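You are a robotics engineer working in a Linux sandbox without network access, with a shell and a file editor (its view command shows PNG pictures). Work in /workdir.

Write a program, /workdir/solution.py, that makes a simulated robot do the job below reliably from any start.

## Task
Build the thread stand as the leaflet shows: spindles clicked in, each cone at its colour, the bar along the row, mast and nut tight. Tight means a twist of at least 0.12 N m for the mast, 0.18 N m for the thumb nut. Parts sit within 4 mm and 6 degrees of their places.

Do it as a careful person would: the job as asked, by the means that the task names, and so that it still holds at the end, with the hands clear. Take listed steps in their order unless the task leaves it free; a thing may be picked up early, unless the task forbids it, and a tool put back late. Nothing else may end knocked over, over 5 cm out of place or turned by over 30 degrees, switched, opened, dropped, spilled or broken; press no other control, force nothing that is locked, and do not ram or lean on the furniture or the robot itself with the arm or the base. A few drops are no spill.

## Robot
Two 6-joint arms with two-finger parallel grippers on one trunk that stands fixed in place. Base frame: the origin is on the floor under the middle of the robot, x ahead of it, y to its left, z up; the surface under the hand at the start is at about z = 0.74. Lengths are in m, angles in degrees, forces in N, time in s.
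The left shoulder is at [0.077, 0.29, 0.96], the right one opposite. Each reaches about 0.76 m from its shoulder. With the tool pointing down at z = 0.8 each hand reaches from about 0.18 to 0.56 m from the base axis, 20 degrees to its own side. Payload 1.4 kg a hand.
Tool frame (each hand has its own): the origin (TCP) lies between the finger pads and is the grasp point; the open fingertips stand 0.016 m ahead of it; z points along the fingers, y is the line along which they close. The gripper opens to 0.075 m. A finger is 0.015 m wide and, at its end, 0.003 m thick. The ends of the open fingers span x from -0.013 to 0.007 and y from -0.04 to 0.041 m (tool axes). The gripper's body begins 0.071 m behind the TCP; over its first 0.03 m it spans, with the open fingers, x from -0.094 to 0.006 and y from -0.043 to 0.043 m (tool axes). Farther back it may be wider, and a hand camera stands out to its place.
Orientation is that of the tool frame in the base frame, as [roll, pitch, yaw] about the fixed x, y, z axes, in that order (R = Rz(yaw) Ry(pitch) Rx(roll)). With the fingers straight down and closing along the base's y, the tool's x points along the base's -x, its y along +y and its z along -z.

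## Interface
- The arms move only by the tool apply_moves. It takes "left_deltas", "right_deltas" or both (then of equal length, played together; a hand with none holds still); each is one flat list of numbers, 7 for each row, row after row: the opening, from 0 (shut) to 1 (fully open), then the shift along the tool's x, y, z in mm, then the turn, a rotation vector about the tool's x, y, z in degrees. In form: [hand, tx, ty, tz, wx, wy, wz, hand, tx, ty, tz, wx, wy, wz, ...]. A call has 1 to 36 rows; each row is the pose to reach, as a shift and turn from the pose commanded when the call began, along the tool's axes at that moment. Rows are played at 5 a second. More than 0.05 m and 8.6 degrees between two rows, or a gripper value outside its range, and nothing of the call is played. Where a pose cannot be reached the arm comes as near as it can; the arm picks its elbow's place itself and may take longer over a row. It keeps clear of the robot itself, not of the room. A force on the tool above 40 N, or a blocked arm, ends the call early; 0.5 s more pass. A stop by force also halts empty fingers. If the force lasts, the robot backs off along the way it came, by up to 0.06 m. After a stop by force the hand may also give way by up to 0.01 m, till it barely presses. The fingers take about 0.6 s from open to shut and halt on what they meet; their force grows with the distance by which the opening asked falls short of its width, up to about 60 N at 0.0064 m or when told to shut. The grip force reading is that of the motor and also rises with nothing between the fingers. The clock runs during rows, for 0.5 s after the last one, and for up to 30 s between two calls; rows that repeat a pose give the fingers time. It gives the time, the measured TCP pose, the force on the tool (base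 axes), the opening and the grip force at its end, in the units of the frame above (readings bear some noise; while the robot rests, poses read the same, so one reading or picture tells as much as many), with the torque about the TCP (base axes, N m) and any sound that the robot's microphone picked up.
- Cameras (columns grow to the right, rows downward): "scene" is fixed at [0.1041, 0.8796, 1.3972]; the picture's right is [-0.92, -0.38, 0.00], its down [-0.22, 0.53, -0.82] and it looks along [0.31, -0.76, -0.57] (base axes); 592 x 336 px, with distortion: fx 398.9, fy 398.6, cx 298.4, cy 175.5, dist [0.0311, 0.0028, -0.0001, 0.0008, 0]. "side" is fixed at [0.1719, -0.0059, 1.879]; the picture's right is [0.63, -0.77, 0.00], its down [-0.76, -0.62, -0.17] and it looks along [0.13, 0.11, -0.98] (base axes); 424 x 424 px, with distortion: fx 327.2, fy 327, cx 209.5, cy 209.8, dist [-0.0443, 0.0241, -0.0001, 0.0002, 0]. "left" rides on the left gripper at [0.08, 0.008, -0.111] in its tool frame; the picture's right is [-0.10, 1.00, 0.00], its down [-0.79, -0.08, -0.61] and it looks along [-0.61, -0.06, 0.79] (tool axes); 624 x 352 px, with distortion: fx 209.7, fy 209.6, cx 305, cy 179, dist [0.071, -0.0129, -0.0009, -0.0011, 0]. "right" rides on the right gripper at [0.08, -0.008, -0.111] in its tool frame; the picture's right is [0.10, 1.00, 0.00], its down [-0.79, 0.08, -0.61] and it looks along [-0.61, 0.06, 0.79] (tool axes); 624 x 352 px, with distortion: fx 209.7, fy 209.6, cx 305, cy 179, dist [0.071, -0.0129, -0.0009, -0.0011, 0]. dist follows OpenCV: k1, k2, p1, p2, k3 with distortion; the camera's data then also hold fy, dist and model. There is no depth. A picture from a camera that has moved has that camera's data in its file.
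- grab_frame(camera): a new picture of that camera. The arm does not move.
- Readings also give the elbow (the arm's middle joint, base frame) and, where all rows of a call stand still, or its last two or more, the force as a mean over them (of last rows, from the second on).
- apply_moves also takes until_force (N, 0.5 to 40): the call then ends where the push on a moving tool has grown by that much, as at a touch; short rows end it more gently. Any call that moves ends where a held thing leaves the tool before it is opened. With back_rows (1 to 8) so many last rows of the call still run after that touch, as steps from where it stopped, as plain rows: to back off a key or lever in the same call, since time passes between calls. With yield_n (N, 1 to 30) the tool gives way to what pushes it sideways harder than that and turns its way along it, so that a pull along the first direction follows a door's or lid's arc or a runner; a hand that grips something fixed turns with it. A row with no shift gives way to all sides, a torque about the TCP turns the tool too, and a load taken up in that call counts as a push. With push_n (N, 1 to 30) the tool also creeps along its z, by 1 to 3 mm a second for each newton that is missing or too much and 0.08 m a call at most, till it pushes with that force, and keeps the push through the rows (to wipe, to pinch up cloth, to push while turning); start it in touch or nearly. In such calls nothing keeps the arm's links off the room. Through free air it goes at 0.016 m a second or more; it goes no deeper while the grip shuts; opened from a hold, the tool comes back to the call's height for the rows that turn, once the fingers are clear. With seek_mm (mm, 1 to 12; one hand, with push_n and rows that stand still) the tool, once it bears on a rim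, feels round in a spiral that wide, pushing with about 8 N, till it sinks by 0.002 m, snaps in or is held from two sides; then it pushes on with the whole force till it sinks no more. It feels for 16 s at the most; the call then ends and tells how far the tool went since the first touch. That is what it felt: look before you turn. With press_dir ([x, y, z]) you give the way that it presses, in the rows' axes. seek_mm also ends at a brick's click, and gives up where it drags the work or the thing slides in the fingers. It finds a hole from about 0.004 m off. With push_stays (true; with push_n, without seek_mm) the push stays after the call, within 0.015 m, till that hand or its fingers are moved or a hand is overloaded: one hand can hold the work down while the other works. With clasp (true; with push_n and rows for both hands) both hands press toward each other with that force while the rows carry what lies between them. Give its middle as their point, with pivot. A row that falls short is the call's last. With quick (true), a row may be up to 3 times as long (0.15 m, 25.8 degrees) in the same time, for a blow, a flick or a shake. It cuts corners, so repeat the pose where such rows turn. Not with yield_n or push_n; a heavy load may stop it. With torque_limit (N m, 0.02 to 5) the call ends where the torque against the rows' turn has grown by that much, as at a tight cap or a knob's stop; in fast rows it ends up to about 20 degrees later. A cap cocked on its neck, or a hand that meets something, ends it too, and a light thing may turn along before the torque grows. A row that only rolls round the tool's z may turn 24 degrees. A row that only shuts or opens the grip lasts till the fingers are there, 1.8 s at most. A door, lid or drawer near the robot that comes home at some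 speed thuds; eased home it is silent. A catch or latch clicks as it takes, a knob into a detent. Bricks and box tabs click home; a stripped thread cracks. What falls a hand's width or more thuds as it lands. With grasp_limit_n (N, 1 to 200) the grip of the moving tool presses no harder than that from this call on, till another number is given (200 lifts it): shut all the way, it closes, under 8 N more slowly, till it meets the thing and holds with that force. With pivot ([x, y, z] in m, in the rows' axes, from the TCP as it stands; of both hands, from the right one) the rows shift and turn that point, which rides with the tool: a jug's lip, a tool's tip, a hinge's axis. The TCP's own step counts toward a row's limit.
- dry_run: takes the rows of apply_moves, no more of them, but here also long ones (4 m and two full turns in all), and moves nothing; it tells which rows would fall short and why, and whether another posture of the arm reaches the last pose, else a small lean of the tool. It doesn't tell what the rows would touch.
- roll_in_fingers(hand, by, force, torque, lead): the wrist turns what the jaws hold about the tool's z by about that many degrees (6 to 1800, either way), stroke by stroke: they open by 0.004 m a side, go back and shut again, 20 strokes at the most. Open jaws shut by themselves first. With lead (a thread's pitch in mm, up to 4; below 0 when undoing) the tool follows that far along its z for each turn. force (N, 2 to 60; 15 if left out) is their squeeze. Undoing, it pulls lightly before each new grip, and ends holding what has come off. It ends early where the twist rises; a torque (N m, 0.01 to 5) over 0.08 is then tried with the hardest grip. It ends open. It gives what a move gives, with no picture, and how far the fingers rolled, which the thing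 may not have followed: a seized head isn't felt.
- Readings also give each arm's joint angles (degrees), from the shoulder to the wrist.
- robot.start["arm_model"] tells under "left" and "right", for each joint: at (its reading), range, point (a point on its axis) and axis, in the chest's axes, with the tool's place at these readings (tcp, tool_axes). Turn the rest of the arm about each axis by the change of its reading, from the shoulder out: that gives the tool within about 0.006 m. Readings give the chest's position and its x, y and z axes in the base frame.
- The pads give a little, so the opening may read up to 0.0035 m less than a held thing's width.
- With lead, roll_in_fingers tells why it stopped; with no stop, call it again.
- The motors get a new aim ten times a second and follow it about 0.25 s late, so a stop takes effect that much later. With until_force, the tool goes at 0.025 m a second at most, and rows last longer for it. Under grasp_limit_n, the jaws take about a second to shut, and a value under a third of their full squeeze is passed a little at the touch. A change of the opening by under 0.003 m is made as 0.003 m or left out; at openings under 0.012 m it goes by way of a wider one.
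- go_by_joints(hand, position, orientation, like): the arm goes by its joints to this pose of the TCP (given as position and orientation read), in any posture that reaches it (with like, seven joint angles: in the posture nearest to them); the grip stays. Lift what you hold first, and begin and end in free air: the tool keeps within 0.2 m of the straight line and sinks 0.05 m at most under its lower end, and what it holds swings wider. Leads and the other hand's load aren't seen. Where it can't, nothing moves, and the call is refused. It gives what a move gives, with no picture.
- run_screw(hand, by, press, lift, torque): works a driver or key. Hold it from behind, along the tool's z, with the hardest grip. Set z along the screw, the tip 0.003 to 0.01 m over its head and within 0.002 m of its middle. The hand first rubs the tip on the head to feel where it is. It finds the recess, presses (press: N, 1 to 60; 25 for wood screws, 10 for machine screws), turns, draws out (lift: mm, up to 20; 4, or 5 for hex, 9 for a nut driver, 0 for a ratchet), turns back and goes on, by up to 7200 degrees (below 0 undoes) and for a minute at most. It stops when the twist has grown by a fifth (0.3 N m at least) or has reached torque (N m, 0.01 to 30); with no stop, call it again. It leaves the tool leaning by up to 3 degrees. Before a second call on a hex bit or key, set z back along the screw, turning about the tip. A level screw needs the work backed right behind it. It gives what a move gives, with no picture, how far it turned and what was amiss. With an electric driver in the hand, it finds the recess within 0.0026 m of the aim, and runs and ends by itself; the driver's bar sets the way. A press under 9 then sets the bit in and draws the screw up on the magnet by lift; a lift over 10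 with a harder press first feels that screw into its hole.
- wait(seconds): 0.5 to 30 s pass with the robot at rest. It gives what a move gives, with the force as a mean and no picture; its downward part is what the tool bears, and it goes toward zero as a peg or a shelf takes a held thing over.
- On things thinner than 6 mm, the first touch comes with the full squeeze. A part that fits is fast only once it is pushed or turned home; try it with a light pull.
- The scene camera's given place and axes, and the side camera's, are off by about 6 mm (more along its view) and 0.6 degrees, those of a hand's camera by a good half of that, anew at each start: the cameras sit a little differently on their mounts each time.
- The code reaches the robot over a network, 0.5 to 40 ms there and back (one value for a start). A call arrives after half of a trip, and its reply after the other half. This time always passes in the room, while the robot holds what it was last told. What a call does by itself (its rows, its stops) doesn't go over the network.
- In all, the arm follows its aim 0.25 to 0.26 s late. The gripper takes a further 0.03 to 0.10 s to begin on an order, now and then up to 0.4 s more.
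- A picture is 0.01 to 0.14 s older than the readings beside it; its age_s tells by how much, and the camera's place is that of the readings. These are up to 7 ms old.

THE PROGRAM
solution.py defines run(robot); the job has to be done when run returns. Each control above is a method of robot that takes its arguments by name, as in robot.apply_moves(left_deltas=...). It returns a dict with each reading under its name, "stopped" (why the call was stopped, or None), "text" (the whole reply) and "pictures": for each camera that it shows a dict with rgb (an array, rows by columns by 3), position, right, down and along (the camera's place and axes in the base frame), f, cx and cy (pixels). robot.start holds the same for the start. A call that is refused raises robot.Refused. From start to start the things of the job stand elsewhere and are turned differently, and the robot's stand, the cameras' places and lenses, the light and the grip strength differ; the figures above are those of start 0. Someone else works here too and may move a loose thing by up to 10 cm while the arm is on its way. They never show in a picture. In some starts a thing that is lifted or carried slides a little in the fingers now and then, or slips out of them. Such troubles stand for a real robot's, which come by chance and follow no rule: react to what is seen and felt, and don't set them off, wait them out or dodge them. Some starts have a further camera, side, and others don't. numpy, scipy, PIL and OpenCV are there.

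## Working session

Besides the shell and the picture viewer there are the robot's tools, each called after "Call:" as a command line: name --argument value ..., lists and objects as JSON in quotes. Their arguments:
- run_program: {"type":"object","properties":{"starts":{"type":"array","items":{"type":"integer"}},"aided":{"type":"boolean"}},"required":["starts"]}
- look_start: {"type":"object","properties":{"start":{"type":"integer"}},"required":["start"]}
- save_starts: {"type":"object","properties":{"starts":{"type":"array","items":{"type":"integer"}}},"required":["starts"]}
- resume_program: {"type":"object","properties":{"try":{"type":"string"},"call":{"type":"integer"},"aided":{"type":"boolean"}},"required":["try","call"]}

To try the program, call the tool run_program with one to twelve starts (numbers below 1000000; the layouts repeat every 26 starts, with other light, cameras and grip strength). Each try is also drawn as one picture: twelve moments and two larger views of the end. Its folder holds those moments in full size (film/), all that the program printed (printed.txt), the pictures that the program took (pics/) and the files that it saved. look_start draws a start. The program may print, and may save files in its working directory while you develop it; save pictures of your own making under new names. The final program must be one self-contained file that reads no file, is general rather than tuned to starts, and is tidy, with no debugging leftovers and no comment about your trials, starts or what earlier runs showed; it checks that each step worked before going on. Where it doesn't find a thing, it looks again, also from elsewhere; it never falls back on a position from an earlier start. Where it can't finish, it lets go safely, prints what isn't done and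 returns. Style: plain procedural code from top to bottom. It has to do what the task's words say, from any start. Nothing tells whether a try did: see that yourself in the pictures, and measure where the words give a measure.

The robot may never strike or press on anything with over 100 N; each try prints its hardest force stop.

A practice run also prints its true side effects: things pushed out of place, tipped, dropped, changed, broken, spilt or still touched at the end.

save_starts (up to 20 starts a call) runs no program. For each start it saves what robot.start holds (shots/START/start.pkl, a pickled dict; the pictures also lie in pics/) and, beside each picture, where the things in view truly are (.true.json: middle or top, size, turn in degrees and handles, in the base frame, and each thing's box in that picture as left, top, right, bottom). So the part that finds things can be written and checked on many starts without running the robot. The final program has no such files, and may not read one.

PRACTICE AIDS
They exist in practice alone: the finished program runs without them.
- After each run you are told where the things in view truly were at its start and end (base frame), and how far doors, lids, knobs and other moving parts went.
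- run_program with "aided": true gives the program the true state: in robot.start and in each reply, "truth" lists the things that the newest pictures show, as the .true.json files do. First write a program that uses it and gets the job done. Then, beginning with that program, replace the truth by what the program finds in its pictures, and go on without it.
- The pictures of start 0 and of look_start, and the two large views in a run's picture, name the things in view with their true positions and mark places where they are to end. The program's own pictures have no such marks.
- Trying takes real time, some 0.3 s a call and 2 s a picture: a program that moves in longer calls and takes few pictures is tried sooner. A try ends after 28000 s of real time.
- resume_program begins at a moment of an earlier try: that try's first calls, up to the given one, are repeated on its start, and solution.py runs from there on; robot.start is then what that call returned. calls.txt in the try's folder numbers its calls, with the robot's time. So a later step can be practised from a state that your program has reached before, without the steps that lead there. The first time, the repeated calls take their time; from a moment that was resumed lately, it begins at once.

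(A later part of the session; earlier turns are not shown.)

```bash
cd /workdir; cat src/h_plan.py
```

```text
# ---------------------------------------------------------------- choosing arm, grip and heading


def handling(tip, width, hover, approach, rim, seat, release, dip, proof, pitches, force=200):
    return SimpleNamespace(tip=tip * MM, width=width * MM, hover=hover * MM, approach=approach * MM, rim=rim * MM,
                           seat=seat * MM, release=release * MM, dip=dip * MM, proof=proof * MM, force=force,
                           opening=min(WIDEST, (width + 20) * MM), pitches=np.arange(pitches[0], pitches[1] + 1, 5) * DEG)


# Height of the fingertips on the part and its width there; how far above the part and above its rim the hand starts
# to look; heights of its foot over the table at the rim, on its seat and where it may be let go; how far it is dipped
# past the rim, and how far it has to go to count as entered; the fingers' pitches.
PARTS = {'mast': handling(190, 21, 50, 30, 29.5, 17.5, 17.5, 7.5, 3.8, (5, 60)),
         'spindle': handling(69, 7, 70, 40, 29.5, 17, 17, 9, 4.5, (5, 60)),
         'dish': handling(6.5, 20, 90, 40, 114, 33.5, 70, 15, 10, (-25, 60)),
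         'adapter': handling(14, 33, 90, 40, 113.5, 48, 85, 15, 10, (-25, 60)),
         'cone': handling(75, 54, 70, 50, 91, 35.5, 37, 12, 6, (-20, 60), force=15),
         'bar': handling(2.5, 18, 80, 22, 247, 228.5, 228.5, 12, 7, (10, 45)),
         'nut': handling(6, 24, 90, 25, 247, 236.5, 239, 7, 2.6, (-25, 60))}
# Where along its axis a toppled part can be gripped, its width there, and how much lower the fingertips go.
HOLDS = {'mast': [(198, 21, 8)] + [(at, 11, 7) for at in (125, 95, 155, 65, 35)],
         'spindle': [(at, 7, 5.5) for at in (44, 76, 32, 88, 58)],
         'adapter': [(17, 33, 7), (10, 34, 7), (17, 33, 3)],
         'cone': [(62, 55, 7), (78, 53, 7), (42, 57, 7)],
         'nut': [(9, 24, 4.5)]}
TOPPLED_PITCHES = np.array([-35, -30, -25, -20, -10, 0, 10, 20, 30, 40]) * DEG
RODS = ('mast', 'spindle')
THREADED = ('mast', 'nut')
PAD = np.array([-1.5, 0, 9]) * MM
TURNS = np.arange(-110, 111, 10) * DEG
NO_WAY = 50.0


def stand_for(pitch, lean, tip):
    """An upright part's foot and axes in the tool's axes, with the fingertips at a height on it."""
    R = turn([-lean, 0, 0]) @ facing(0, pitch)
    height = tip - (FINGER_EDGE[1:3] * [1, 0, 1] @ R[2]).min()
    return -R.T @ [-R[0] @ PAD, (height - 4 * MM) * np.tan(lean), height], R.T


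def upright_grip(kind, arm, pitch, lean=0.0, draw=0.0, higher=0.0):
    """A way to take a standing part; hold is its foot and axes in the tool's axes."""
    data = PARTS[kind]
    hold = stand_for(pitch, lean, data.tip + higher - 17 * MM * abs(lean))
    return SimpleNamespace(arm=arm, pitch=pitch, lean=lean, draw=draw, tilt=0, at=data.tip + higher, width=data.width,
                           stand=hold, hold=hold, opening=data.opening + 1.2 * abs(draw),
                           cost=(pitch / (25 * DEG) - 1) ** 2 + abs(draw) / (8 * MM) + higher / (4 * MM))


def toppled_grip(arm, pitch, tilt, at, width, wrap, lean=0.0, twist=0.0, draw=0.0):
    """A way to take a part whose top is tilted ahead, or behind; stand is as if it stood under the gripped point.

    The hand may lean aside, and turn the part or draw it over as the fingers shut.
    """
    foot, axes = stand_for(pitch, 0.0, at - wrap)
    point, tilted, slanted = foot + at * axes[:, 2], axes @ posed(0, tilt), axes @ turn([lean, 0, 0]) @ posed(twist, 0)
    return SimpleNamespace(arm=arm, pitch=pitch, lean=lean, draw=draw, tilt=tilt, at=at, width=width,
                           stand=(point - at * slanted[:, 2], slanted), hold=(point - at * tilted[:, 2], tilted),
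                           opening=min(WIDEST, width + (12 if draw else 16) * MM + width * abs(twist) / 2),
                           cost=(abs(lean) + abs(twist)) / (8 * DEG) + 1.5 * bool(draw) + abs(draw) / (3 * MM))


def fits_in_hand(kind, grip):
    """Whether the shut fingers and the hand touch a part only where they grip it."""
    own = hand_beads(grip.width)
    gaps = gaps_to(make_thing(kind, *grip.hold), own[:, :3], own[:, 3])
    return gaps.min() > -2 * MM and gaps[-len(HAND_BEADS):].min() > 4 * MM


def grips(part):
    """The ways to take a standing part. To stay off the robot's body, the hand may lean aside and draw the bar over as it shuts."""
    slants = [(0, 0)] + [(13 * DEG * side, draw * MM * side) for side in (1, -1) for draw in (7, 14)] * (part.kind == 'bar')
    return [upright_grip(part.kind, arm, pitch, *slant) for arm in world.arms for pitch in PARTS[part.kind].pitches for slant in slants]


def hold_of(part):
    (p, R, _), (p_tool, R_tool, _) = frame(part), frame(part.parent)
    return R_tool.T @ (p - p_tool), R_tool.T @ R


def is_held(part):
    return hasattr(part.parent, 'stance')


def tool_for(hold, foot, yaw, offset=np.zeros(3), slant=np.eye(3)):
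    """The tool pose that has a held part with this heading at an offset from a foot; both count in slanted axes."""
    heading = slant @ posed(np.ravel(yaw), 0).reshape(np.shape(yaw) + (3, 3))
    R = heading @ hold[1].T
    return foot + apply(heading, offset) - R @ hold[0], R


def way_in(grip, rise):
    """The offset from which the hand comes down on a part."""
    return np.multiply.outer(rise, [np.tan(max(-grip.pitch, 0)), np.tan(grip.lean), 1]) + [0, grip.draw, 0]


def gripping(part, grip, yaw, rise):
    """The tool pose on the way to a part; it slants with a part that leans or is offered by the other hand."""
    p, R, _ = frame(part)
    slant = R if is_held(part) or (part.parent is None and 0.7 <= part.R[2, 2] < 0.997) else np.eye(3)
    return tool_for(grip.stand, p + (R[:, 2] - slant[:, 2]) * grip.at, yaw, way_in(grip, rise), slant)


def share_hidden(arm, q, target):
    """For each posture, how much of a small patch round a target is hidden from the hand's camera."""
    p, R = tool_pose(arm, q)
    poses = [(thing, *frame(thing)[:2]) for thing in world.things if thing.kind in PARTS and thing is not arm.load]
    blockers = [pose for pose in poses if 0.02 < np.hypot(*(pose[1] - target)[:2]) < 0.2 and not has_toppled(pose[0])]
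    patch = target + np.array([(7, 0, 0), (-7, 0, 0), (0, 7, 0), (0, -7, 0)]) * MM
    return np.mean([hidden(p + R @ arm.camera.place, point, blockers + [(world.ledge, *frame(world.ledge)[:2])]) for point in patch], 0)


def way_costs(arm, poses, width, ignore=(), watched=None):
    """For each row of tool poses, how awkward it is to move the hand through them.

    watched is a point that the camera should see. After setbacks, chance has a say too.
    """
    q, ok = solve(arm, *poses)
    room = np.minimum(q - arm.low, arm.high - q).min((1, 2))
    ok = (ok & wrist_is_safe(q)).all(1) & (room > 2 * DEG)
    costs = np.full(len(ok), np.inf)
    if not ok.any():
        return costs
    q, postures = q[ok], q[ok].reshape(-1, 6)
    gaps = clearance(arm, postures, width, ignore=ignore, mind_other=False).reshape(len(q), -1).min(1)
    costs[ok] = np.where(gaps < (1 if arm.load else 2.5) * MM, np.inf, 5 * np.clip(1 - gaps / 0.016, 0, 1) ** 2 + (5 * DEG / room[ok]) ** 2
                         + (np.abs(q[..., 4] - 90 * DEG).max(1) / (70 * DEG)) ** 2
                         + (np.abs(q[..., 5]).max(1) / (130 * DEG)) ** 2 + (25 * DEG / q[..., 2].min(1)) ** 2)
    if watched is not None and np.isfinite(costs).any():
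        costs[ok] += 5 * share_hidden(arm, postures, watched).reshape(len(q), -1).mean(1)
    return costs + np.clip(world.setbacks - 1, 0, 2) * (world.random.uniform() + world.random.uniform(size=len(costs)))


def column_costs(arm, hold, foot, yaws, heights, width, **minding):
    """For each heading, how awkward it is to move a held part through these heights over a foot."""
    return way_costs(arm, tool_for(hold, foot, yaws[:, None], above(heights)), width, **minding)


def headings(arm, kind, foot, row):
    """The headings that an upright part may be handled with; the bar is gripped along its row."""
    return yaw_of(frame(row)[1]) + np.array([0, np.pi]) if kind == 'bar' else bearing(arm, foot) + TURNS


def best(costs, yaws):
    return costs.min(), yaws[costs.argmin()]


def room_for(part, feet, axes):
    """How far a part would be from all other things in each of these poses."""
    spheres = beads_at(LOAD_BEADS[part.kind], feet, axes)
    return np.min([gaps_to(thing, *spheres).min(-1) for thing in world.things if thing is not part], 0)


def picking(part, grip, spot=None):
    """The cost and the heading of the best way to take a part with this grip, where it is or at another spot."""
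    grip = upright_grip(part.kind, grip.arm, grip.pitch) if spot and grip.lean else grip
    (foot, axes, _), rises = frame(spot or part), [5 * MM * bool(grip.tilt), 0.025, 0.05, PARTS[part.kind].hover]
    yaws = np.array([yaw_of(axes) + np.pi * (grip.tilt < 0)]) if lies(spot or part) else headings(grip.arm, part.kind, foot, spot or part)
    costs = way_costs(grip.arm, gripping(spot or part, grip, yaws[:, None], rises), grip.opening + 4 * MM * (not grip.tilt),
                      [part] + things_of('rest') * (part.kind == 'bar' and not spot),
                      foot + axes[:, 2] * grip.at * (1 if grip.tilt else 0.6))
    if not grip.tilt and way_in(grip, rises)[:, :2].any() and np.isfinite(costs).any():
        for offset in way_in(grip, rises[2:]):
            costs[room_for(part, foot + posed(yaws, 0) @ offset, axes) < 3 * MM] = np.inf
    return best(costs, yaws)


def on_base(seat, height):
    p, R, _ = frame(world.base)
    return p + R @ (seat + height * UP)


def clockwise_runs(costs):
    """For each heading, over how many further headings the hand can turn clockwise."""
    runs = np.zeros(len(costs), int)
    for k in range(1, len(costs)):
        runs[k] = runs[k - 1] + 1 if np.isfinite(costs[k] + costs[k - 1]) else 0
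    return runs


def placing(arm, kind, hold, seat):
    """The cost and the heading of the best way to bring a held part down to its seat."""
    data, foot = PARTS[kind], on_base(seat, 0)
    yaws = headings(arm, kind, foot, world.base)
    heights = np.linspace(data.release, data.rim + data.approach, 5)
    costs = column_costs(arm, hold, foot, yaws, heights, data.width + 16 * MM, watched=foot + data.rim * UP)
    if kind in THREADED:
        runs = clockwise_runs(column_costs(arm, hold, foot, yaws, [data.rim - 8 * MM, data.rim + 0.02], data.opening))
        costs += np.where(runs >= 6, 0.3 * np.clip(10 - runs, 0, 4), np.inf)
    elif data.release > data.seat:
        costs += np.isinf(column_costs(arm, hold, foot, yaws, [data.seat + 5 * MM], data.width + 16 * MM))
    return best(costs, yaws)


def suits_seat(kind, grip):
    """Whether a grip holds a part high enough, and enough from above, to put it on its seat."""
    return grip.at > PARTS[kind].tip - 0.015 and grip.hold[1][2, 2] < (-0.46 if kind in RODS else -0.3) and grip.tilt >= 0


def picking_costs(part, spot=None):
    return np.array([picking(part, grip, spot)[0] + grip.cost for grip in grips(part)])


def placing_costs(part, seat):
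    return np.array([np.inf if grip.lean else placing(grip.arm, part.kind, grip.hold, seat)[0] for grip in grips(part)])


def stack_at(seat):
    return [thing for thing in world.things if thing.parent is world.base and abs(thing.place[0] - seat[0]) < 0.01]


def open_seats(kind):
    return [seat for seat in ([MIDDLE] if kind in ('mast', 'bar', 'nut') else SEATS)
            if all(thing.kind != kind for thing in stack_at(seat))]


def belongs(part, seat):
    return part.colour is None or SEATS[COLOURS.index(part.colour), 0] == seat[0]


def best_seat(part, arm, hold):
    """The cost and the seat to which a part in this hold is most easily brought."""
    return min(((min(placing(arm, part.kind, hold, seat)[0], NO_WAY), seat) for seat in open_seats(part.kind) if belongs(part, seat)),
               key=lambda option: option[0])


def free_spots(part, tilt):
    """Places on the table with room for a part at this tilt, the middle ones first."""
    turns = np.arange(0, 360, 30) if tilt % 180 else [0, 45, 90, 135] if part.kind == 'bar' else [0]
    spots = [centred(part, np.array([x, y, 0]), posed(yaw * DEG, tilt * DEG), TABLE)
             for y in np.arange(-0.4, 0.46, 0.05) for x in np.arange(0.24, 0.6, 0.04) for yaw in turns]
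    feet, axes = np.array([spot.place for spot in spots]), np.array([spot.R for spot in spots])
    centres, radii = beads_at(LOAD_BEADS[part.kind], feet, axes)
    ok = (room_for(part, feet, axes) > (0.015 if tilt else 0.03)) & ((inside_table(centres) - radii).min(1) > 0.025)
    return [spots[k] for k in np.argsort(np.linalg.norm(centres.mean(1)[:, :2] - [0.38, 0], axis=1)) if ok[k]]


def plan_relay(part, taking, bringing):
    """The grip and the free spot by which a part gets to where it can be taken to its seat."""
    options = []
    for spot in free_spots(part, 0)[:40] * int(taking.min() < NO_WAY):
        standing = picking_costs(part, spot)
        cost = (taking + standing).min() + (standing + bringing).min()
        if cost < NO_WAY:
            options.append((cost, grips(part)[(taking + standing).argmin()], spot))
        if len(options) == 6:
            break
    return min(options, key=lambda option: option[0])[1:] if options else None


def second_grips(kind, giver, hold, width):
    """The grips and headings with which the other hand has room to take a part from this hold, each with that room."""
    yaws, options = np.arange(0, 360, 15) * DEG, []
    p, R = tool_for(hold, np.zeros(3), 0.0)
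    shut, backing = beads_at(hand_beads(width), p, R), beads_at(hand_beads(width + 14 * MM), p - np.outer([0, 0.015, 0.03], R[:, 2]), R)
    for pitch in np.arange(5, 51, 15) * DEG:
        for higher in (0, 0.008, 0.016)[:1 if kind in THREADED else 3]:
            grip = upright_grip(kind, other_arm(giver), pitch, higher=higher)
            coming = beads_at(hand_beads(grip.opening), *tool_for(grip.hold, np.zeros(3), yaws[:, None], above([0, 0.015, 0.03])))
            holding = beads_at(hand_beads(grip.width), *tool_for(grip.hold, np.zeros(3), yaws[:, None]))
            gaps = np.minimum(gaps_between(*coming, *shut).min(1), gaps_between(*holding, *backing).min(1))
            options += [(grip, yaw, gap) for yaw, gap in zip(yaws, gaps) if gap > 3 * MM]
    return options


def plan_meeting(part, giver, hold, width):
    """Draws poses in which the hands may meet to pass a part on: the cost, the giver's posture, the grip and its heading."""
    taker, draw, side, count = other_arm(giver), world.random.uniform, np.sign(giver.point[0, 1]), 3000
    options = second_grips(part.kind, giver, hold, width)
    if not options:
        return np.inf, None, None, None
    picks = [options[k] for k in world.random.integers(len(options), size=count)]
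    p = draw([0.28, -0.12, 0.92], [0.5, 0.12, 1.18], (count, 3))
    R = facing(-side * draw(0, 130, count) * DEG, draw(0, 95, count) * DEG) @ turn(above(draw(-130, 130, count) * DEG))
    feet, axes = p + R @ hold[0], R @ hold[1]
    ways = [tool_for(grip.hold, foot, np.array([yaw]), above([0, 0.06]), slant) for (grip, yaw, _), foot, slant in zip(picks, feet, axes)]
    places, turns = (np.array(values) for values in zip(*ways))
    costs = way_costs(taker, (places, turns), WIDEST, [part])
    costs += [grip.cost / 2 + 15 * MM / gap for grip, _, gap in picks]
    near = np.argsort(costs)[:min(400, np.isfinite(costs).sum())]
    costs = costs[near] + way_costs(giver, (p[near, None] - R[near, None, :, 2] * [[0], [0.06]], R[near, None]), WIDEST, [part])
    costs[room_for(part, feet[near], axes[near]) < 0.03] = np.inf
    for k in np.argsort(costs)[:np.isfinite(costs).sum()]:
        (grip, yaw, _), posture = picks[near[k]], solve(giver, p[near[k]], R[near[k]])[0]
        spheres, (others, radii) = arm_beads(giver, posture[None], width), arm_beads(taker, solve(taker, *ways[near[k]])[0], WIDEST)
        if gaps_between(*spheres, others[:, -19:], radii[-19:]).min() > 0.03:
            return costs[k], posture, grip, yaw
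    return np.inf, None, None, None


def onward_cost(part, grip):
    """How awkward it is to get a toppled part from this grip to its seat, directly or by way of the other hand."""
    taker, gaps = other_arm(grip.arm), [gap for _, _, gap in second_grips(part.kind, grip.arm, grip.hold, grip.width)]
    passing = 4 + 12 * MM / np.median(gaps) + 20 / len(gaps) if gaps else NO_WAY
    passing += min(best_seat(part, taker, upright_grip(part.kind, taker, 25 * DEG).hold)[0], 8)
    return min(passing, best_seat(part, grip.arm, grip.hold)[0]) if suits_seat(part.kind, grip) else passing


def plan_rescue(part):
    """The best grip for a toppled part, if there is any; slanted grips are drawn at random as long as no good one is found."""
    tilts = np.array([1, -1]) * leaning_of(part.R)[1] if lies(part) else [np.pi]
    choices = [(arm, pitch, tilt, *np.array(hold) * MM) for hold in HOLDS.get(part.kind, []) for arm in world.arms
               for pitch in TOPPLED_PITCHES for tilt in tilts]
    choices = [choice for choice in choices if fits_in_hand(part.kind, toppled_grip(*choice))]
    plans, onward = [(np.inf, None)], {}
    for count in range(3000 * bool(choices)):
        k, slant = count % len(choices), world.random.uniform(-1, 1, 3) * (world.random.random(3) < 0.6) * (count >= len(choices))
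        grip = toppled_grip(*choices[k], *slant * [32 * DEG, 22 * DEG, 3.5 * MM] * [lies(part), lies(part), 1])
        cost = picking(part, grip)[0] + grip.cost + abs(grip.at - part.pivot[2]) / 0.04
        if np.isfinite(cost):
            onward[k] = onward.get(k) or onward_cost(part, grip)
            plans.append((cost + onward[k], grip))
        if k == len(choices) - 1 and min(cost for cost, _ in plans) < 8 + count / 300:
            break
    say('plan rescue', part.kind, len(plans), 'of', count, ['%.1f' % c for c in sorted(c for c, _ in plans)[:3]])  # DEV
    return min(plans, key=lambda plan: plan[0])[1]


def plan_next(kind):
    """Which part to take next, with which grip, for which seat, and where to set it down on the way, if need be."""
    dev_snapshot('plan', kind)  # DEV
    parts, seats = [part for part in things_of(kind) if not is_placed(part)], open_seats(kind)
    for part in [part for part in parts if has_toppled(part)]:
        grip = plan_rescue(part)
        if grip:
            return part, grip, best_seat(part, grip.arm, grip.hold)[1], None
    parts = [part for part in parts if not has_toppled(part)]
    if not parts:
        raise Setback(f'no {kind} can be taken')
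    taking, bringing = [picking_costs(part) for part in parts], [placing_costs(parts[0], seat) for seat in seats]
    costs = np.array([[min((a + b).min(), NO_WAY) if belongs(part, seat) else 10 * NO_WAY
                       for seat, b in zip(seats, bringing)] for part, a in zip(parts, taking)])
    for i, j in sorted(zip(*linear_sum_assignment(costs)), key=lambda pair: (abs(seats[pair[1]][0]), costs[pair])):
        say('plan', kind, place_of(parts[i]) * 1000, seats[j][0], 'cost %.1f' % costs[i, j])  # DEV
        if costs[i, j] < NO_WAY:
            return parts[i], grips(parts[i])[(taking[i] + bringing[j]).argmin()], seats[j], None
        if belongs(parts[i], seats[j]):
            relay = plan_relay(parts[i], taking[i], bringing[j])
            if relay:
                return parts[i], relay[0], seats[j], relay[1]
    raise Setback(f'no {kind} can be brought to its seat')


def plan_bar_ahead(bar):
    """The grip and the spot to which to move the bar now, if the cones would leave no room to take it later."""
    taking, bringing = picking_costs(bar), placing_costs(bar, MIDDLE)
    present = world.things
    world.things = present + [make_thing('cone', seat + PARTS['cone'].seat * UP, parent=world.base) for seat in SEATS]
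    relay = plan_relay(bar, taking, bringing) if (picking_costs(bar) + bringing).min() > 7 else None
    world.things = present
    return relay
```

```bash
cd /workdir; cat src/g_survey.py
```

```text
# ---------------------------------------------------------------- survey and calibration

FIXED = 1e-6
ON_TABLE = np.array([8 * MM, 8 * MM, FIXED, FIXED, FIXED, 2 * DEG])
FALLEN = np.array([3 * MM, 8 * MM, 8 * MM, 4 * DEG, 3 * DEG, 0.4 * DEG])
TUMBLED = np.array([6 * MM, 6 * MM, 6 * MM, 8 * DEG, 8 * DEG, 3 * DEG])
# The tilts (degrees) at which a part may come to rest; under 45 it leans on something.
TILTS = {'mast': [90], 'spindle': [0, 92], 'dish': [0, 14, 27], 'adapter': [0, 94, 180], 'cone': [0, 93], 'bar': [0],
         'nut': [0, 90, 180]}
# Tool x, y, z, yaw and pitch (degrees) from which the left hand surveys its side; the right one mirrors them.
OUTLOOKS = np.array([(0.24, 0.47, 1.0, 0, 3), (0.32, 0.50, 0.99, -55, 22), (0.36, 0.30, 1.0, -10, 8),
                     (0.26, 0.24, 1.0, -5, 3), (0.26, 0.08, 1.02, -12, 12), (0.38, 0.10, 1.06, -25, 25),
                     (0.30, 0.0, 1.06, -75, 27), (0.30, 0.20, 0.98, 70, 14)])
WANTED = [('rack', None, 1), ('bar', None, 1), *(('cone', colour, 1) for colour in COLOURS), ('dish', None, 4),
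          ('adapter', None, 4), ('nut', None, 1)]


def calibrate(views, reaches):
    """Fits joint offsets, camera mounts and the base's pose to these pictures; returns those that show the base."""
    base = world.base
    free = [(base.slack, [0.05, 0.05, FIXED, FIXED, FIXED, 6 * DEG]), (base.bias, 0.3)]
    sightings = [(view, [base]) for view in views]
    for arm in world.arms:
        free += [(arm.zero, 2.2 * DEG), (arm.shift, 10 * MM), (arm.camera.slack, [3.5 * MM] * 3 + [0.35 * DEG] * 3)]
        sightings += [(view, fingers_of(arm, view.stances[arm.name].width)) for view in views if view.arm is arm][:2]
    free += [(view.stances[view.arm.name].play, PLAY) for view in views]
    found = fit(sightings, free, reaches)
    return [view for view in views if support(found, base, view) > 0.4]


def shows_base(view):
    return len(visible_edges(view, world.base, screens(view.arm, view.stances)).pixels) > 70


def find_base(views):
    """Finds the base plate in each arm's pictures and makes both arms agree on where it is."""
    world.base, anchors = None, []
    for arm in world.arms:
        own = [view for view in views if view.arm is arm]
        balance(arm, own)
        own.sort(key=lambda view: -table_pixels(view, 0)[1][(np.abs(GRID - [0.4, 0.04]) < [0.1, 0.25]).all(2)].clip(0, 1).sum())
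        seen, view = max(((spot(chart([view]), 'base')[0], view) for view in own[:4]), key=lambda pair: pair[0].score)
        if seen.score < 0.15:
            raise Setback(f'the {arm.name} camera does not find the base')
        world.base = world.base or seen
        p, R, _ = frame(world.base)
        swing = yaw_of(R) - yaw_of(seen.R)
        foot = arm.point[0] + arm.shift
        arm.zero[0] += swing * arm.axis[0, 2]
        arm.shift += p - foot - posed(swing, 0) @ (seen.place - foot)
        anchors.append(view)
        calibrate(anchors, (12, 6, 5, 4, 3, 2))
    return calibrate([view for view in views if shows_base(view)], (26, 6, 4, 3, 2))


def level(thing):
    """Takes over a thing's fitted place and heading, with the thing standing upright at its old height."""
    p, R, _ = frame(thing)
    put(thing, [p[0], p[1], thing.place[2]], posed(yaw_of(R), 0))


def viewpoints(arm, target, distances, elevations, skews, margin):
    """The free postures with the target in the clear part of the picture, and the camera's place in each."""
    around, distance, elevation, skew, below = (values.ravel() for values in np.meshgrid(
        np.arange(0, 360, 15) * DEG, distances, np.array(elevations) * DEG, np.array(skews) * DEG, [14 * DEG, 25 * DEG]))
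    eyes = target + distance[:, None] * np.c_[np.cos(elevation) * np.cos(around), np.cos(elevation) * np.sin(around),
                                              np.sin(elevation)]
    R = facing(around + np.pi + skew, 52.4 * DEG - elevation + below)
    q, ok = solve(arm, eyes - R @ arm.camera.place, R)
    ok &= wrist_is_safe(q) & (q > arm.low + 3 * DEG).all(1) & (q < arm.high - 3 * DEG).all(1)
    ok[ok] = clearance(arm, q[ok], WIDEST, arm.load) > margin
    return q[ok], eyes[ok]


def look_from(arm, postures):
    """Takes a picture from each of these postures that can be reached, and parks the arm."""
    views = []
    for q in postures:
        try:
            travel(arm, q)
        except Setback as setback:
            print(f'a view is left out: {setback}')
            continue
        views.append(look(arm))
    park(arm)
    return views


def look_round(scatter):
    """Pictures of the whole table from above all that may stand on it."""
    for arm in sorted(world.arms, key=lambda arm: -abs(tool_pose(arm)[0][1])):
        park(arm)
    zone = make_thing('zone', [0.4, 0, TABLE])
    world.things.append(zone)
    views = []
    try:
        for arm in world.arms:
            side = np.sign(arm.point[0, 1])
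            poses = OUTLOOKS + scatter * world.random.uniform(-1, 1, OUTLOOKS.shape) * [0.03, 0.06, 0, 15, 0]
            q, ok = solve(arm, poses[:, :3] * [1, side, 1], facing(poses[:, 3] * side * DEG, poses[:, 4] * DEG))
            views += look_from(arm, q[ok & (clearance(arm, q, WIDEST, arm.load) > 0.02)])
    finally:
        forget(zone)
    return views


def look_closely(arm, target, count, distances=(0.24, 0.3)):
    """Pictures of a place from postures that differ as much as they can."""
    q, _ = viewpoints(arm, target, distances, [35, 50, 65], [0], 0.035)
    chosen = [arm.q]
    for _ in range(min(count, len(q))):
        chosen.append(q[np.linalg.norm(q[:, None] - chosen, axis=2).min(1).argmax()])
    return look_from(arm, sorted(chosen[1:], key=lambda posture: posture[5]))


def refine(views, things):
    """Sharpens the places of things that stand on the table; returns how well the pictures bear each out."""
    sightings = [(view, things) for view in views]
    free = [(thing.slack, ON_TABLE) for thing in things] + [(view.stances[view.arm.name].play, PLAY) for view in views]
    found = fit(sightings, free, (5, 3, 2))
    for thing in things:
        level(thing)
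    return [support(found, thing) for thing in things]


def fill_rack(views, rack, counts):
    """Finds out in which of the rack's holes the mast and the spindles stand."""
    holes = list(np.arange(-2, 3) * 45 * MM)
    for kind in ('mast', 'spindle'):
        rods = [make_thing(kind, [x, 0, 10 * MM], parent=rack) for x in holes] if counts[kind] else []
        for rod in rods:
            found = fit([(view, [rod]) for view in views], [(rod.slack, [1.5 * MM] * 3 + [0.5 * DEG] * 3)], (3, 2))
            rod.score = support(found, rod)
            rod.slack[:] = 0
        say(kind, 'in rack', np.array([rod.score for rod in rods]))  # DEV
        for rod in sorted(rods, key=lambda rod: -rod.score)[:counts[kind]]:
            if rod.score > 0.4:
                world.things.append(rod)
                holes.remove(rod.place[0])


def is_placed(thing):
    return thing is not world.base and root_of(thing) is world.base


def take_stock(views):
    """Replaces what is known of the loose things by what these pictures show."""
    dev_snapshot('stock', views)  # DEV
    kept = [thing for thing in world.things if is_placed(thing) or any(thing is arm.load for arm in world.arms)]
    rests, maps = things_of('rest'), chart(views)
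    world.things, world.table = [world.base] + kept, table_edges(maps('free', 0))
    if refine(views, [world.base])[0] < 0.5:
        seen = spot(maps, 'base')[0]
        put(world.base, seen.place, seen.R)
        refine(views, [world.base])
    world.things += [leaflet for leaflet in spot(maps, 'leaflet') if leaflet.score > 0.6]
    loose = []
    for kind, colour, count in WANTED:
        count -= sum(thing.kind == kind and thing.colour == colour for thing in kept)
        known, lifts = (world.things + loose, (0, 14)) if kind == 'bar' else (world.things + loose + rests, (0,))
        loose += [thing for thing in spot(maps, kind, colour, count, known, lifts) if thing.score > (0.4 if kind == 'nut' else 0.55)]
    world.things += loose
    for thing, borne in zip(loose, refine(views, loose)):
        thing.borne = borne
        say('  ', thing.kind, thing.colour, place_of(thing) * 1000, 'score %.2f borne %.2f' % (thing.score, borne))  # DEV
        if borne < (0.28 if thing.kind == 'cone' else 0.42):
            forget(thing)
        elif thing.kind == 'bar' and thing.place[2] > TABLE:
            rests = [make_thing('rest', [*thing.place[:2], TABLE], thing.R)]
    world.things += rests
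    for rack in things_of('rack'):
        fill_rack(views, rack, {'mast': 1 - len(things_of('mast')), 'spindle': 4 - len(things_of('spindle'))})


def first_survey(scatter):
    """Finds the base, calibrates both arms on it from afar and from close by, and finds all the parts."""
    world.things = [make_thing('zone', [0.4, 0, TABLE])]
    for arm in world.arms:
        arm.zero[:], arm.shift[:], arm.camera.slack[:] = 0, 0, 0
    views = look_round(scatter)
    world.things = []
    showing = calibrate(find_base(views), (3, 2, 1.5))
    take_stock(views)
    close = [view for arm in world.arms for view in look_closely(arm, place_of(world.base), 4)]
    showing = calibrate(showing + [view for view in close if shows_base(view)], (10, 4, 2.5, 1.5, 1.5))
    if min(sum(view.arm is arm for view in showing) for arm in world.arms) < 3:
        raise Setback('the base is not seen well enough to calibrate the arms')
    say('calibrated', len(showing), [(a.zero / DEG, a.shift * 1000, a.camera.slack[:3] * 1000) for a in world.arms])  # DEV
    level(world.base)
    take_stock(views + close)
    world.first_views, world.calibrated = views, True


def ground_under(place):
    """The height of the table, or of the base or the rack where they lie under a place."""
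    point = np.array([[*place[:2], TABLE + 5 * MM]])
    return TABLE + max([SOLIDS[thing.kind][0].corners[:, 2].max() for thing in things_of('base') + things_of('rack')
                        if gaps_to(thing, point, np.array(0.0))[0] < 0], default=0)


def poses_near(guess):
    """The ways in which a part may stand, lean or lie about a guessed pose."""
    middle, R = middle_of(guess), frame(guess)[1]
    if guess.kind in RODS + ('bar',):
        along = R[:, int(guess.kind in RODS) * 2] * np.ptp(CORNERS[guess.kind]) / 14
        return [centred(guess, middle + shift * along, R @ flip) for shift in (0, -1, 1, -2, 2)
                for flip in [np.eye(3), posed(0, np.pi)][:1 + (guess.kind in RODS)]]
    return [centred(guess, middle, R)] + [
        centred(guess, middle, posed(yaw * DEG, tilt * DEG), TABLE if 0 < tilt < 45 else ground_under(middle))
        for tilt in TILTS[guess.kind] for yaw in range(0, 360 if tilt % 180 else 1, 30 if tilt > 45 else 60)]


def weigh(part, views, reach):
    """Fits a part to pictures from the pose that it has, and notes how well they bear it out."""
    plays = [view.stances[view.arm.name].play for view in views]
    before = np.array(plays)
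    free = [(part.slack, TUMBLED)] + [(play, 2 * PLAY + 0.1 * DEG) for play in plays]
    found = fit([(view, [part]) for view in views], free, (reach, 4, 3, 2))
    part.score, part.shown = merit(found), sum(edges.weights.sum() for edges in found) + 6
    part.borne = part.score / part.shown + 0.4 * bool(found)
    for play, old in zip(plays, before):
        play[:] = old
    put(part, *frame(part)[:2])
    return part


def come_to_rest(part):
    """The part resting flat, if it nearly does; else as it leans, which is unlikely where nothing is there to lean on."""
    middle, (yaw, tilt) = middle_of(part), leaning_of(part.R)
    flat = min(TILTS[part.kind], key=lambda flat: abs(flat * DEG - tilt) + (0 < flat < 45)) * DEG
    spin = posed(yaw_of(part.R) - yaw, 0) if tilt < 45 * DEG else np.eye(3)
    resting, doubt = centred(part, middle, posed(yaw, flat) @ spin, ground_under(middle)), 0
    if abs(flat - tilt) > 1.5 * DEG + 7 * MM / np.ptp(CORNERS[part.kind]) or not -0.01 < middle[2] - middle_of(resting)[2] < 5 * MM:
        resting = centred(part, middle, posed(yaw, tilt) @ spin, TABLE)
        lift = middle[2] - middle_of(resting)[2]
        resting.place[2] += max(lift, 0)
        doubt = 0.04 + 0.15 * (room_for(resting, resting.place, resting.R) > 8 * MM or not -5 * MM < lift < 0.035)
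    resting.borne = part.borne - doubt
    resting.score = (resting.borne - 0.4) * part.shown
    return resting


def likeliest_pose(views, guess, reach):
    """The part as it best fits the nearest pictures about a guessed pose."""
    views = [view for view in views if len(visible_edges(view, guess, screens(view.arm, view.stances)).pixels) > 8]
    views = sorted(views, key=lambda view: np.linalg.norm(frame(view.arm.camera, view.stances)[0] - middle_of(guess)))[:5]
    poses = sorted((weigh(part, views, reach) for part in poses_near(guess)), key=lambda part: -part.score)
    for part in poses[:3] * 2:
        shift = world.random.normal(0, [MM, MM, 0.04 * np.ptp(CORNERS[part.kind][:, 2])])
        poses.append(weigh(centred(part, middle_of(part) + part.R @ shift, part.R), views, 5))
    poses = [come_to_rest(part) for part in poses]
    part = max(poses, key=lambda part: part.score)
    say('   pose', part.kind, (middle_of(guess) * 1000).round(), '%.2f' % getattr(guess, 'score', 0), '->', (middle_of(part) * 1000).round(), (np.array(leaning_of(part.R)) / DEG).round(), 'borne %.2f' % part.borne, ' '.join('%.0f(%.0f,%.0f)' % (p.score, *np.array(leaning_of(p.R)) / DEG) for p in sorted(poses, key=lambda p: -p.score)[:5]))  # DEV
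    return part


def look_at(place, count):
    """Close pictures of a place by the nearer hand."""
    arm = min(world.arms, key=lambda arm: np.linalg.norm(place - arm.point[0]))
    return look_closely(arm, place, count, (0.17, 0.2)) or look_closely(arm, place, count)


def examine(views, part):
    """Looks closely at a part that is not made out for sure, and keeps it as it then seems, if it is there at all."""
    views += look_at(middle_of(part), 4)
    forget(part)
    dev_snapshot('examine', views, part)  # DEV
    part = likeliest_pose(views, part, 12)
    if part.borne > (0.3 if part.kind == 'cone' else 0.45) and room_for(part, part.place, part.R) > -0.015:
        world.things.append(part)


def seek_fallen(views, earlier):
    """Examines the loose parts that are not as they were earlier, and seeks the missing ones, also among other things."""
    dev_snapshot('seek', views, earlier)  # DEV
    for part in [thing for thing in world.things if thing.kind in ('dish', 'adapter', 'cone', 'nut') and thing.parent is None]:
        if not any(old.kind == part.kind and old.R[2, 2] > 0.995 and np.linalg.norm(old.place - part.place) < 0.008 for old in earlier):
            examine(views, part)
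    for kind, colour, count in [('mast', None, 1), ('spindle', None, 4)] + WANTED[1:]:
        def missing():
            return count - sum(thing.kind == kind and thing.colour == colour for thing in world.things)

        if missing() and world.lost and world.lost.kind == kind:
            views += look_closely(world.lost.arm, np.r_[world.lost.place[:2], TABLE], 4)
        if missing():
            maps = chart(views, [thing for thing in world.things if thing.kind in PARTS or thing.kind == 'leaflet'])
            like, first_maps = make_thing(kind, np.zeros(3), colour=colour), chart(world.first_views)
            dev_snapshot('missing', views, like)  # DEV
            guesses = [guess for paint in SIGNS[kind] for guess in spot_fallen(
                maps, first_maps, like, colour if paint == 'colour' else paint, missing() + 2)]
            for part in sorted((likeliest_pose(views, guess, 6) for guess in guesses), key=lambda part: -part.score)[:missing() + 2]:
                if missing() and part.borne > 0.25 and room_for(part, part.place, part.R) > -0.015:
                    world.things.append(part)
                    examine(views, part)
```

```bash
cd /workdir; cat src/f_find.py
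```

```text
# ---------------------------------------------------------------- finding things on the table

CELL = 3 * MM
GRID = np.stack(np.meshgrid(np.arange(0.12, 0.82, CELL), np.arange(-0.66, 0.716, CELL), indexing='ij'), -1)
TABLE_COLOUR = np.array([0.78, 0.89, 1.0])
# Each paint's redness and yellowness, their spread, and its least and greatest brightness.
PAINTS = {'table': (-0.038, -0.06, 0.04, 0.5, 1.7), 'grey': (0.002, 0.014, 0.04, 0.56, 3), 'dark': (0, 0, 0.06, 0, 0.62),
          'wood': (0.095, 0.16, 0.07, 0.3, 3), 'brass': (0.085, 0.25, 0.1, 0.3, 3), 'yellow': (0.085, 0.33, 0.11, 0.4, 3),
          'orange': (0.28, 0.29, 0.13, 0.4, 3), 'teal': (-0.27, -0.11, 0.14, 0.2, 3), 'purple': (0.125, -0.14, 0.09, 0.2, 3)}


def disc(inner, outer):
    return lambda x, y: (np.hypot(x, y) >= inner) & (np.hypot(x, y) <= outer)


def oblong(length, width, hollow=None, at=(0, 0)):
    def covers(x, y):
        beyond = np.maximum(np.abs(x - at[0]) - length, np.abs(y - at[1]) - width)
        return (beyond <= 0) & (beyond >= -(hollow or np.inf))
    return covers


# What shows where a thing stands: paint, height, region (mm), and how much it counts, below 0 for its absence.
STENCILS = {
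    'base': [('grey', 12, oblong(172, 44), 1), ('grey', 12, oblong(200, 70, 14), -1)] + [
        (colour, 12, oblong(22, 10, at=(x, -39)), 1) for colour, x in zip(COLOURS, (-140, -56, 56, 140))],
    'rack': [('wood', 22, oblong(113, 28), 1), ('wood', 4, oblong(113, 28), 1), ('wood', 22, oblong(127, 42, 10), -1),
             ('free', 0, oblong(135, 50, 14), 1)],
    'bar': [('grey', 8, oblong(156, 7), 2), ('grey', 8, oblong(170, 22, 10), -2), ('free', 0, oblong(170, 40, 12), 1)],
    'leaflet': [('grey', 4, oblong(210, 25, at=(0, 25)), 1), ('free', 0, oblong(210, 15, at=(0, 15)), -1),
                ('free', 0, oblong(210, 12, at=(0, -12)), 1)],
    'dish': [('dark', 4, disc(0, 31), 1), ('dark', 4, disc(36, 44), -1), ('free', 0, disc(38, 48), 1)],
    'adapter': [('grey', 42, disc(4, 13), 1), ('grey', 22, disc(0, 14), 1), ('grey', 4, disc(0, 16), 1),
                ('free', 0, disc(0, 14), -1), ('free', 0, disc(26, 36), 3)],
    'cone': [('colour', 22, disc(0, 27), 1), ('colour', 90, disc(14, 24), 1), ('free', 0, disc(38, 50), 0.5)],
    'nut': [('brass', 12, disc(3, 11), 1), ('brass', 4, disc(0, 10), 1), ('free', 0, disc(18, 28), 2)]}
# Heights (mm) at which fallen parts are sought, and the paints by which they show.
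LEVELS = np.arange(4, 101, 6)
SIGNS = {'mast': ['thin'], 'spindle': ['thin'], 'dish': ['dark'], 'adapter': ['grey', 'thin'], 'cone': ['colour'],
         'bar': ['grey', 'thin'], 'nut': ['brass']}


def open_pixels(view, known=()):
    """1 where the hand does not cover a picture; with known things, only where it shows the table and none of them."""
    eye, axes, _ = frame(view.arm.camera, view.stances)
    half = view.stances[view.arm.name].width / 2
    hand = np.array([(x, side * (y + half), z) for side in (1, -1) for x, y, z in (
        (0.009, 0.007, 0.02), (0.009, 0.036, -0.058), (-0.09, 0.036, -0.058))])
    hand = project(view.arm, (hand - view.arm.camera.place) @ view.arm.camera.R)
    shapes = [(shape.corners @ R.T + p - eye) @ axes for thing in known for p, R, _ in [frame(thing)] for shape in SOLIDS[thing.kind]]
    mask = np.ones(view.rgb.shape[:2], np.float32)
    if known:
        rays = np.dstack([(np.indices(mask.shape)[::-1].transpose(1, 2, 0) - view.arm.centre) / view.arm.focal, mask])
        rays = cv2.undistortPoints(rays[::8, ::8, :2].reshape(-1, 1, 2), np.eye(3), view.arm.dist)[:, 0]
        rays = np.c_[rays, np.ones(len(rays))] @ axes.T
        ground = eye + rays * (TABLE - eye[2]) / np.minimum(rays[:, 2:], -0.01)
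        mask = cv2.resize(np.float32(inside_table(ground) > 0.02).reshape(mask[::8, ::8].shape), mask.shape[::-1]).round()
    for corners in [np.vstack([hand, hand + [0, 300]])] + [project(view.arm, seen) for seen in shapes if seen[:, 2].min() > 0.03]:
        cv2.fillConvexPoly(mask, cv2.convexHull(corners.round().astype(np.int32)), 0)
    return cv2.erode(mask, np.ones((5, 5))) if known else mask


def table_pixels(view, height, known=()):
    """Where the cells of the grid at a height lie in a picture, and how much that picture counts for each."""
    eye, axes, _ = frame(view.arm.camera, view.stances)
    coarse = GRID[1::3, 1::3]
    seen = (np.dstack([coarse, np.full(coarse.shape[:2], TABLE + height * MM)]) - eye) @ axes
    pixels, weight = (cv2.resize(values.astype(np.float32), None, fx=3, fy=3)
                      for values in (project(view.arm, seen), (seen[..., 2] > 0.05) / (seen ** 2).sum(2)))
    return pixels, cv2.remap(open_pixels(view, known), pixels, None, cv2.INTER_NEAREST) * weight


def balance(arm, views):
    """Sets a camera's gains so that the table gets its standard colour."""
    middle = (np.abs(GRID - [0.42, 0]) < [0.2, 0.45]).all(2)
    colours = []
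    for view in views:
        pixels, weight = table_pixels(view, 0)
        colours.append(sample(view.rgb, pixels)[middle & (weight > 0)].astype(float))
    colours = np.vstack(colours)
    hues = colours / (colours.sum(1, keepdims=True) + 1)
    arm.gain = TABLE_COLOUR / np.median(colours[np.abs(hues - np.median(hues, 0)).max(1) < 0.015], 0)


def likeness(image, paint):
    """How much each pixel looks like a paint; thin is whatever stands out from its surroundings."""
    soft = cv2.GaussianBlur(image, (0, 0), 0.6)
    if paint == 'thin':
        ground = cv2.medianBlur(np.clip(image * 120, 0, 255).astype(np.uint8), 27) / np.float32(120)
        return np.clip(np.linalg.norm(soft - ground, axis=2) / 0.2 - 0.2, 0, 1)
    redness, yellowness, spread, darkest, brightest = PAINTS[paint]
    r, g, b = np.moveaxis(soft, 2, 0)
    total, bright = r + g + b + 0.15, np.maximum(np.maximum(r, g), b)
    off = (((r - g) / total - redness) ** 2 + (((r + g) / 2 - b) / total - yellowness) ** 2) / spread ** 2
    return (np.exp(-off * off) * np.clip(np.minimum(bright - darkest, brightest - bright) / 0.12 + 0.5, 0, 1)).astype(np.float32)


def chart(views, known=()):
    """Gives a function that maps, for a paint and a height, how far the pictures agree that the paint is there.

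    A cell is free where any picture shows the bare table in it. Known things are left out of the pictures.
    """
    @lru_cache(1)
    def painted(paint):
        return [likeness(image_of(view), paint) for view in views]

    @lru_cache(None)
    def shown(paint, height):
        free, total, weights = 0, 0, 12 if known else 1
        for view, image in zip(views, painted('table' if paint == 'free' else paint)):
            pixels, weight = table_pixels(view, 0 if paint == 'free' else height, known)
            share = sample(image, pixels)
            free, total, weights = np.maximum(free, (weight > 0) * share), total + weight * share, weights + weight
        return free if paint == 'free' else total / weights
    return shown


def table_edges(free):
    """The lines that bound the largest patch of bare table."""
    bare = cv2.morphologyEx((free > 0.8).astype(np.uint8), cv2.MORPH_OPEN, np.ones((9, 9), np.uint8))
    _, labels = cv2.connectedComponents(bare)
    return ConvexHull(GRID[labels == np.bincount(labels[bare > 0]).argmax()]).equations


def inside_table(points):
    """How far points are from the table's nearest edge."""
    return -(points[..., :2] @ world.table[:, :2].T + world.table[:, 2]).max(-1)


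def match(maps, stencil, colour, lift, yaws):
    """For each cell, how well a stencil fits there, and at which of these yaws."""
    x, y = np.mgrid[-74:75, -74:75] * CELL / MM
    scores, best_yaws = np.zeros((2, *GRID.shape[:2]), np.float32)
    for yaw in yaws:
        score = 1
        for paint, height, region, weight in stencil:
            kernel = region(x * np.cos(yaw) + y * np.sin(yaw), y * np.cos(yaw) - x * np.sin(yaw)).astype(np.float32)
            kernel = kernel[np.ix_(*(np.abs(x[:, 0]) <= np.abs(axis[kernel > 0]).max() for axis in (x, y)))]
            shown = maps(colour if paint == 'colour' else paint, height + lift)
            share = cv2.filter2D(shown, -1, kernel / kernel.sum(), borderType=cv2.BORDER_CONSTANT)
            score = score * np.clip(share if weight > 0 else 1 - share, 0.03, 1) ** abs(weight)
        scores, best_yaws = np.maximum(scores, score), np.where(score > scores, yaw, best_yaws)
    return scores ** (1 / len(stencil)), best_yaws


def gaps_over(things, height):
    """How far each cell of the grid at a height is from the nearest of these things."""
    cells = np.dstack([GRID, np.full(GRID.shape[:2], TABLE + height * MM)])
    return reduce(np.minimum, (gaps_to(thing, cells, np.array(0.0)) for thing in things), np.ones(GRID.shape[:2]))


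def spot(maps, kind, colour=None, count=1, known=(), lifts=(0,)):
    """The best fitting places for standing things of a kind, where no known ones are; each has a score."""
    yaws = np.arange(-180, 0, 3.0) * DEG if kind in ('rack', 'bar') else np.zeros(1)
    yaws = np.arange(-135, -44, 3.0) * DEG if kind in ('base', 'leaflet') else yaws
    scores, yaws = np.swapaxes([match(maps, STENCILS[kind], colour, lift, yaws) for lift in lifts], 0, 1)
    for score, lift in zip(scores, lifts):
        score[gaps_over(known, lift + 14) < 12 * MM] = 0
    found = []
    for _ in range(count):
        best = np.unravel_index(scores.argmax(), scores.shape)
        thing = make_thing(kind, [*GRID[best[1:]], TABLE + lifts[best[0]] * MM], posed(yaws[best], 0), colour=colour)
        thing.score = scores[best]
        scores[:, np.linalg.norm(GRID - thing.place[:2], axis=2) < 0.04] = 0
        found.append(thing)
    return found


def news(maps, first_maps, paint, size):
    """For each cell at each level, how much more of a paint there is than at first, in patches of about a size."""
    more = np.array([maps(paint, level) - 0.8 * cv2.dilate(first_maps(paint, level), np.ones((3, 3))) for level in LEVELS])
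    near, wide = (gaussian_filter(more.clip(0), (0, spread / CELL, spread / CELL)) for spread in (size / 4, size * 1.5))
    return np.moveaxis(near - 0.7 * wide, 0, 2)


def spot_fallen(maps, first_maps, like, paint, count):
    """The poses in which a part covers the most of what is new, found by drawing and varying poses at random."""
    beads, draw, found, tries = LOAD_BEADS[like.kind], world.random, [], 20000
    volume, own = news(maps, first_maps, paint, beads[0, 3]), beads[:, :3] - BOUNDS[like.kind].mean(0)
    origin, cell = np.r_[GRID[0, 0], TABLE + LEVELS[0] * MM], np.array([CELL, CELL, (LEVELS[1] - LEVELS[0]) * MM])
    for _ in range(count):
        odds = (volume.clip(1e-3).astype(float) ** 4 * (LEVELS < 66)).ravel()
        middles = origin + cell * np.column_stack(np.unravel_index(draw.choice(odds.size, tries, p=odds / odds.sum()), volume.shape))
        tilts = draw.choice([0, 90, 90] if like.kind in HOLDS else [0], tries) + draw.normal(0, 12, tries) * draw.random(tries)
        yaws = draw.uniform(0, 2 * np.pi, (2, tries))
        axes = turn(above(yaws[0])) @ turn(np.outer(tilts * DEG, [0, 1, 0])) @ turn(above(yaws[1]))
        for spread in (1, 0.7, 0.5, 0.3, 0.2, 0):
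            points = middles[:, None] + own @ np.swapaxes(axes, 1, 2)
            values = map_coordinates(volume, ((points - origin) / cell).T, order=1, mode='nearest')
            lowest = points[..., 2].min(1) - TABLE
            scores = values.mean(0) - 0.5 * values.std(0) - 30 * (3 * MM - lowest).clip(0) - 8 * (lowest - beads[0, 3] - 0.02).clip(0)
            best = np.argsort(-scores)[:150].repeat(20)
            middles = middles[best] + spread * draw.normal(0, 3 * MM, (len(best), 3))
            middles += spread * axes[best, :, np.ptp(own, axis=0).argmax()] * draw.normal(0, 0.15 * np.ptp(own), (len(best), 1))
            axes = turn(spread * draw.normal(0, 4 * DEG, (len(best), 3))) @ axes[best]
        found.append(centred(like, middles[0], axes[0]))
        found[-1].score = scores.max()  # DEV
        volume[cKDTree(points[best[0], :, :2]).query(GRID)[0] < 0.012 + beads[0, 3]] = 0
    return found
```

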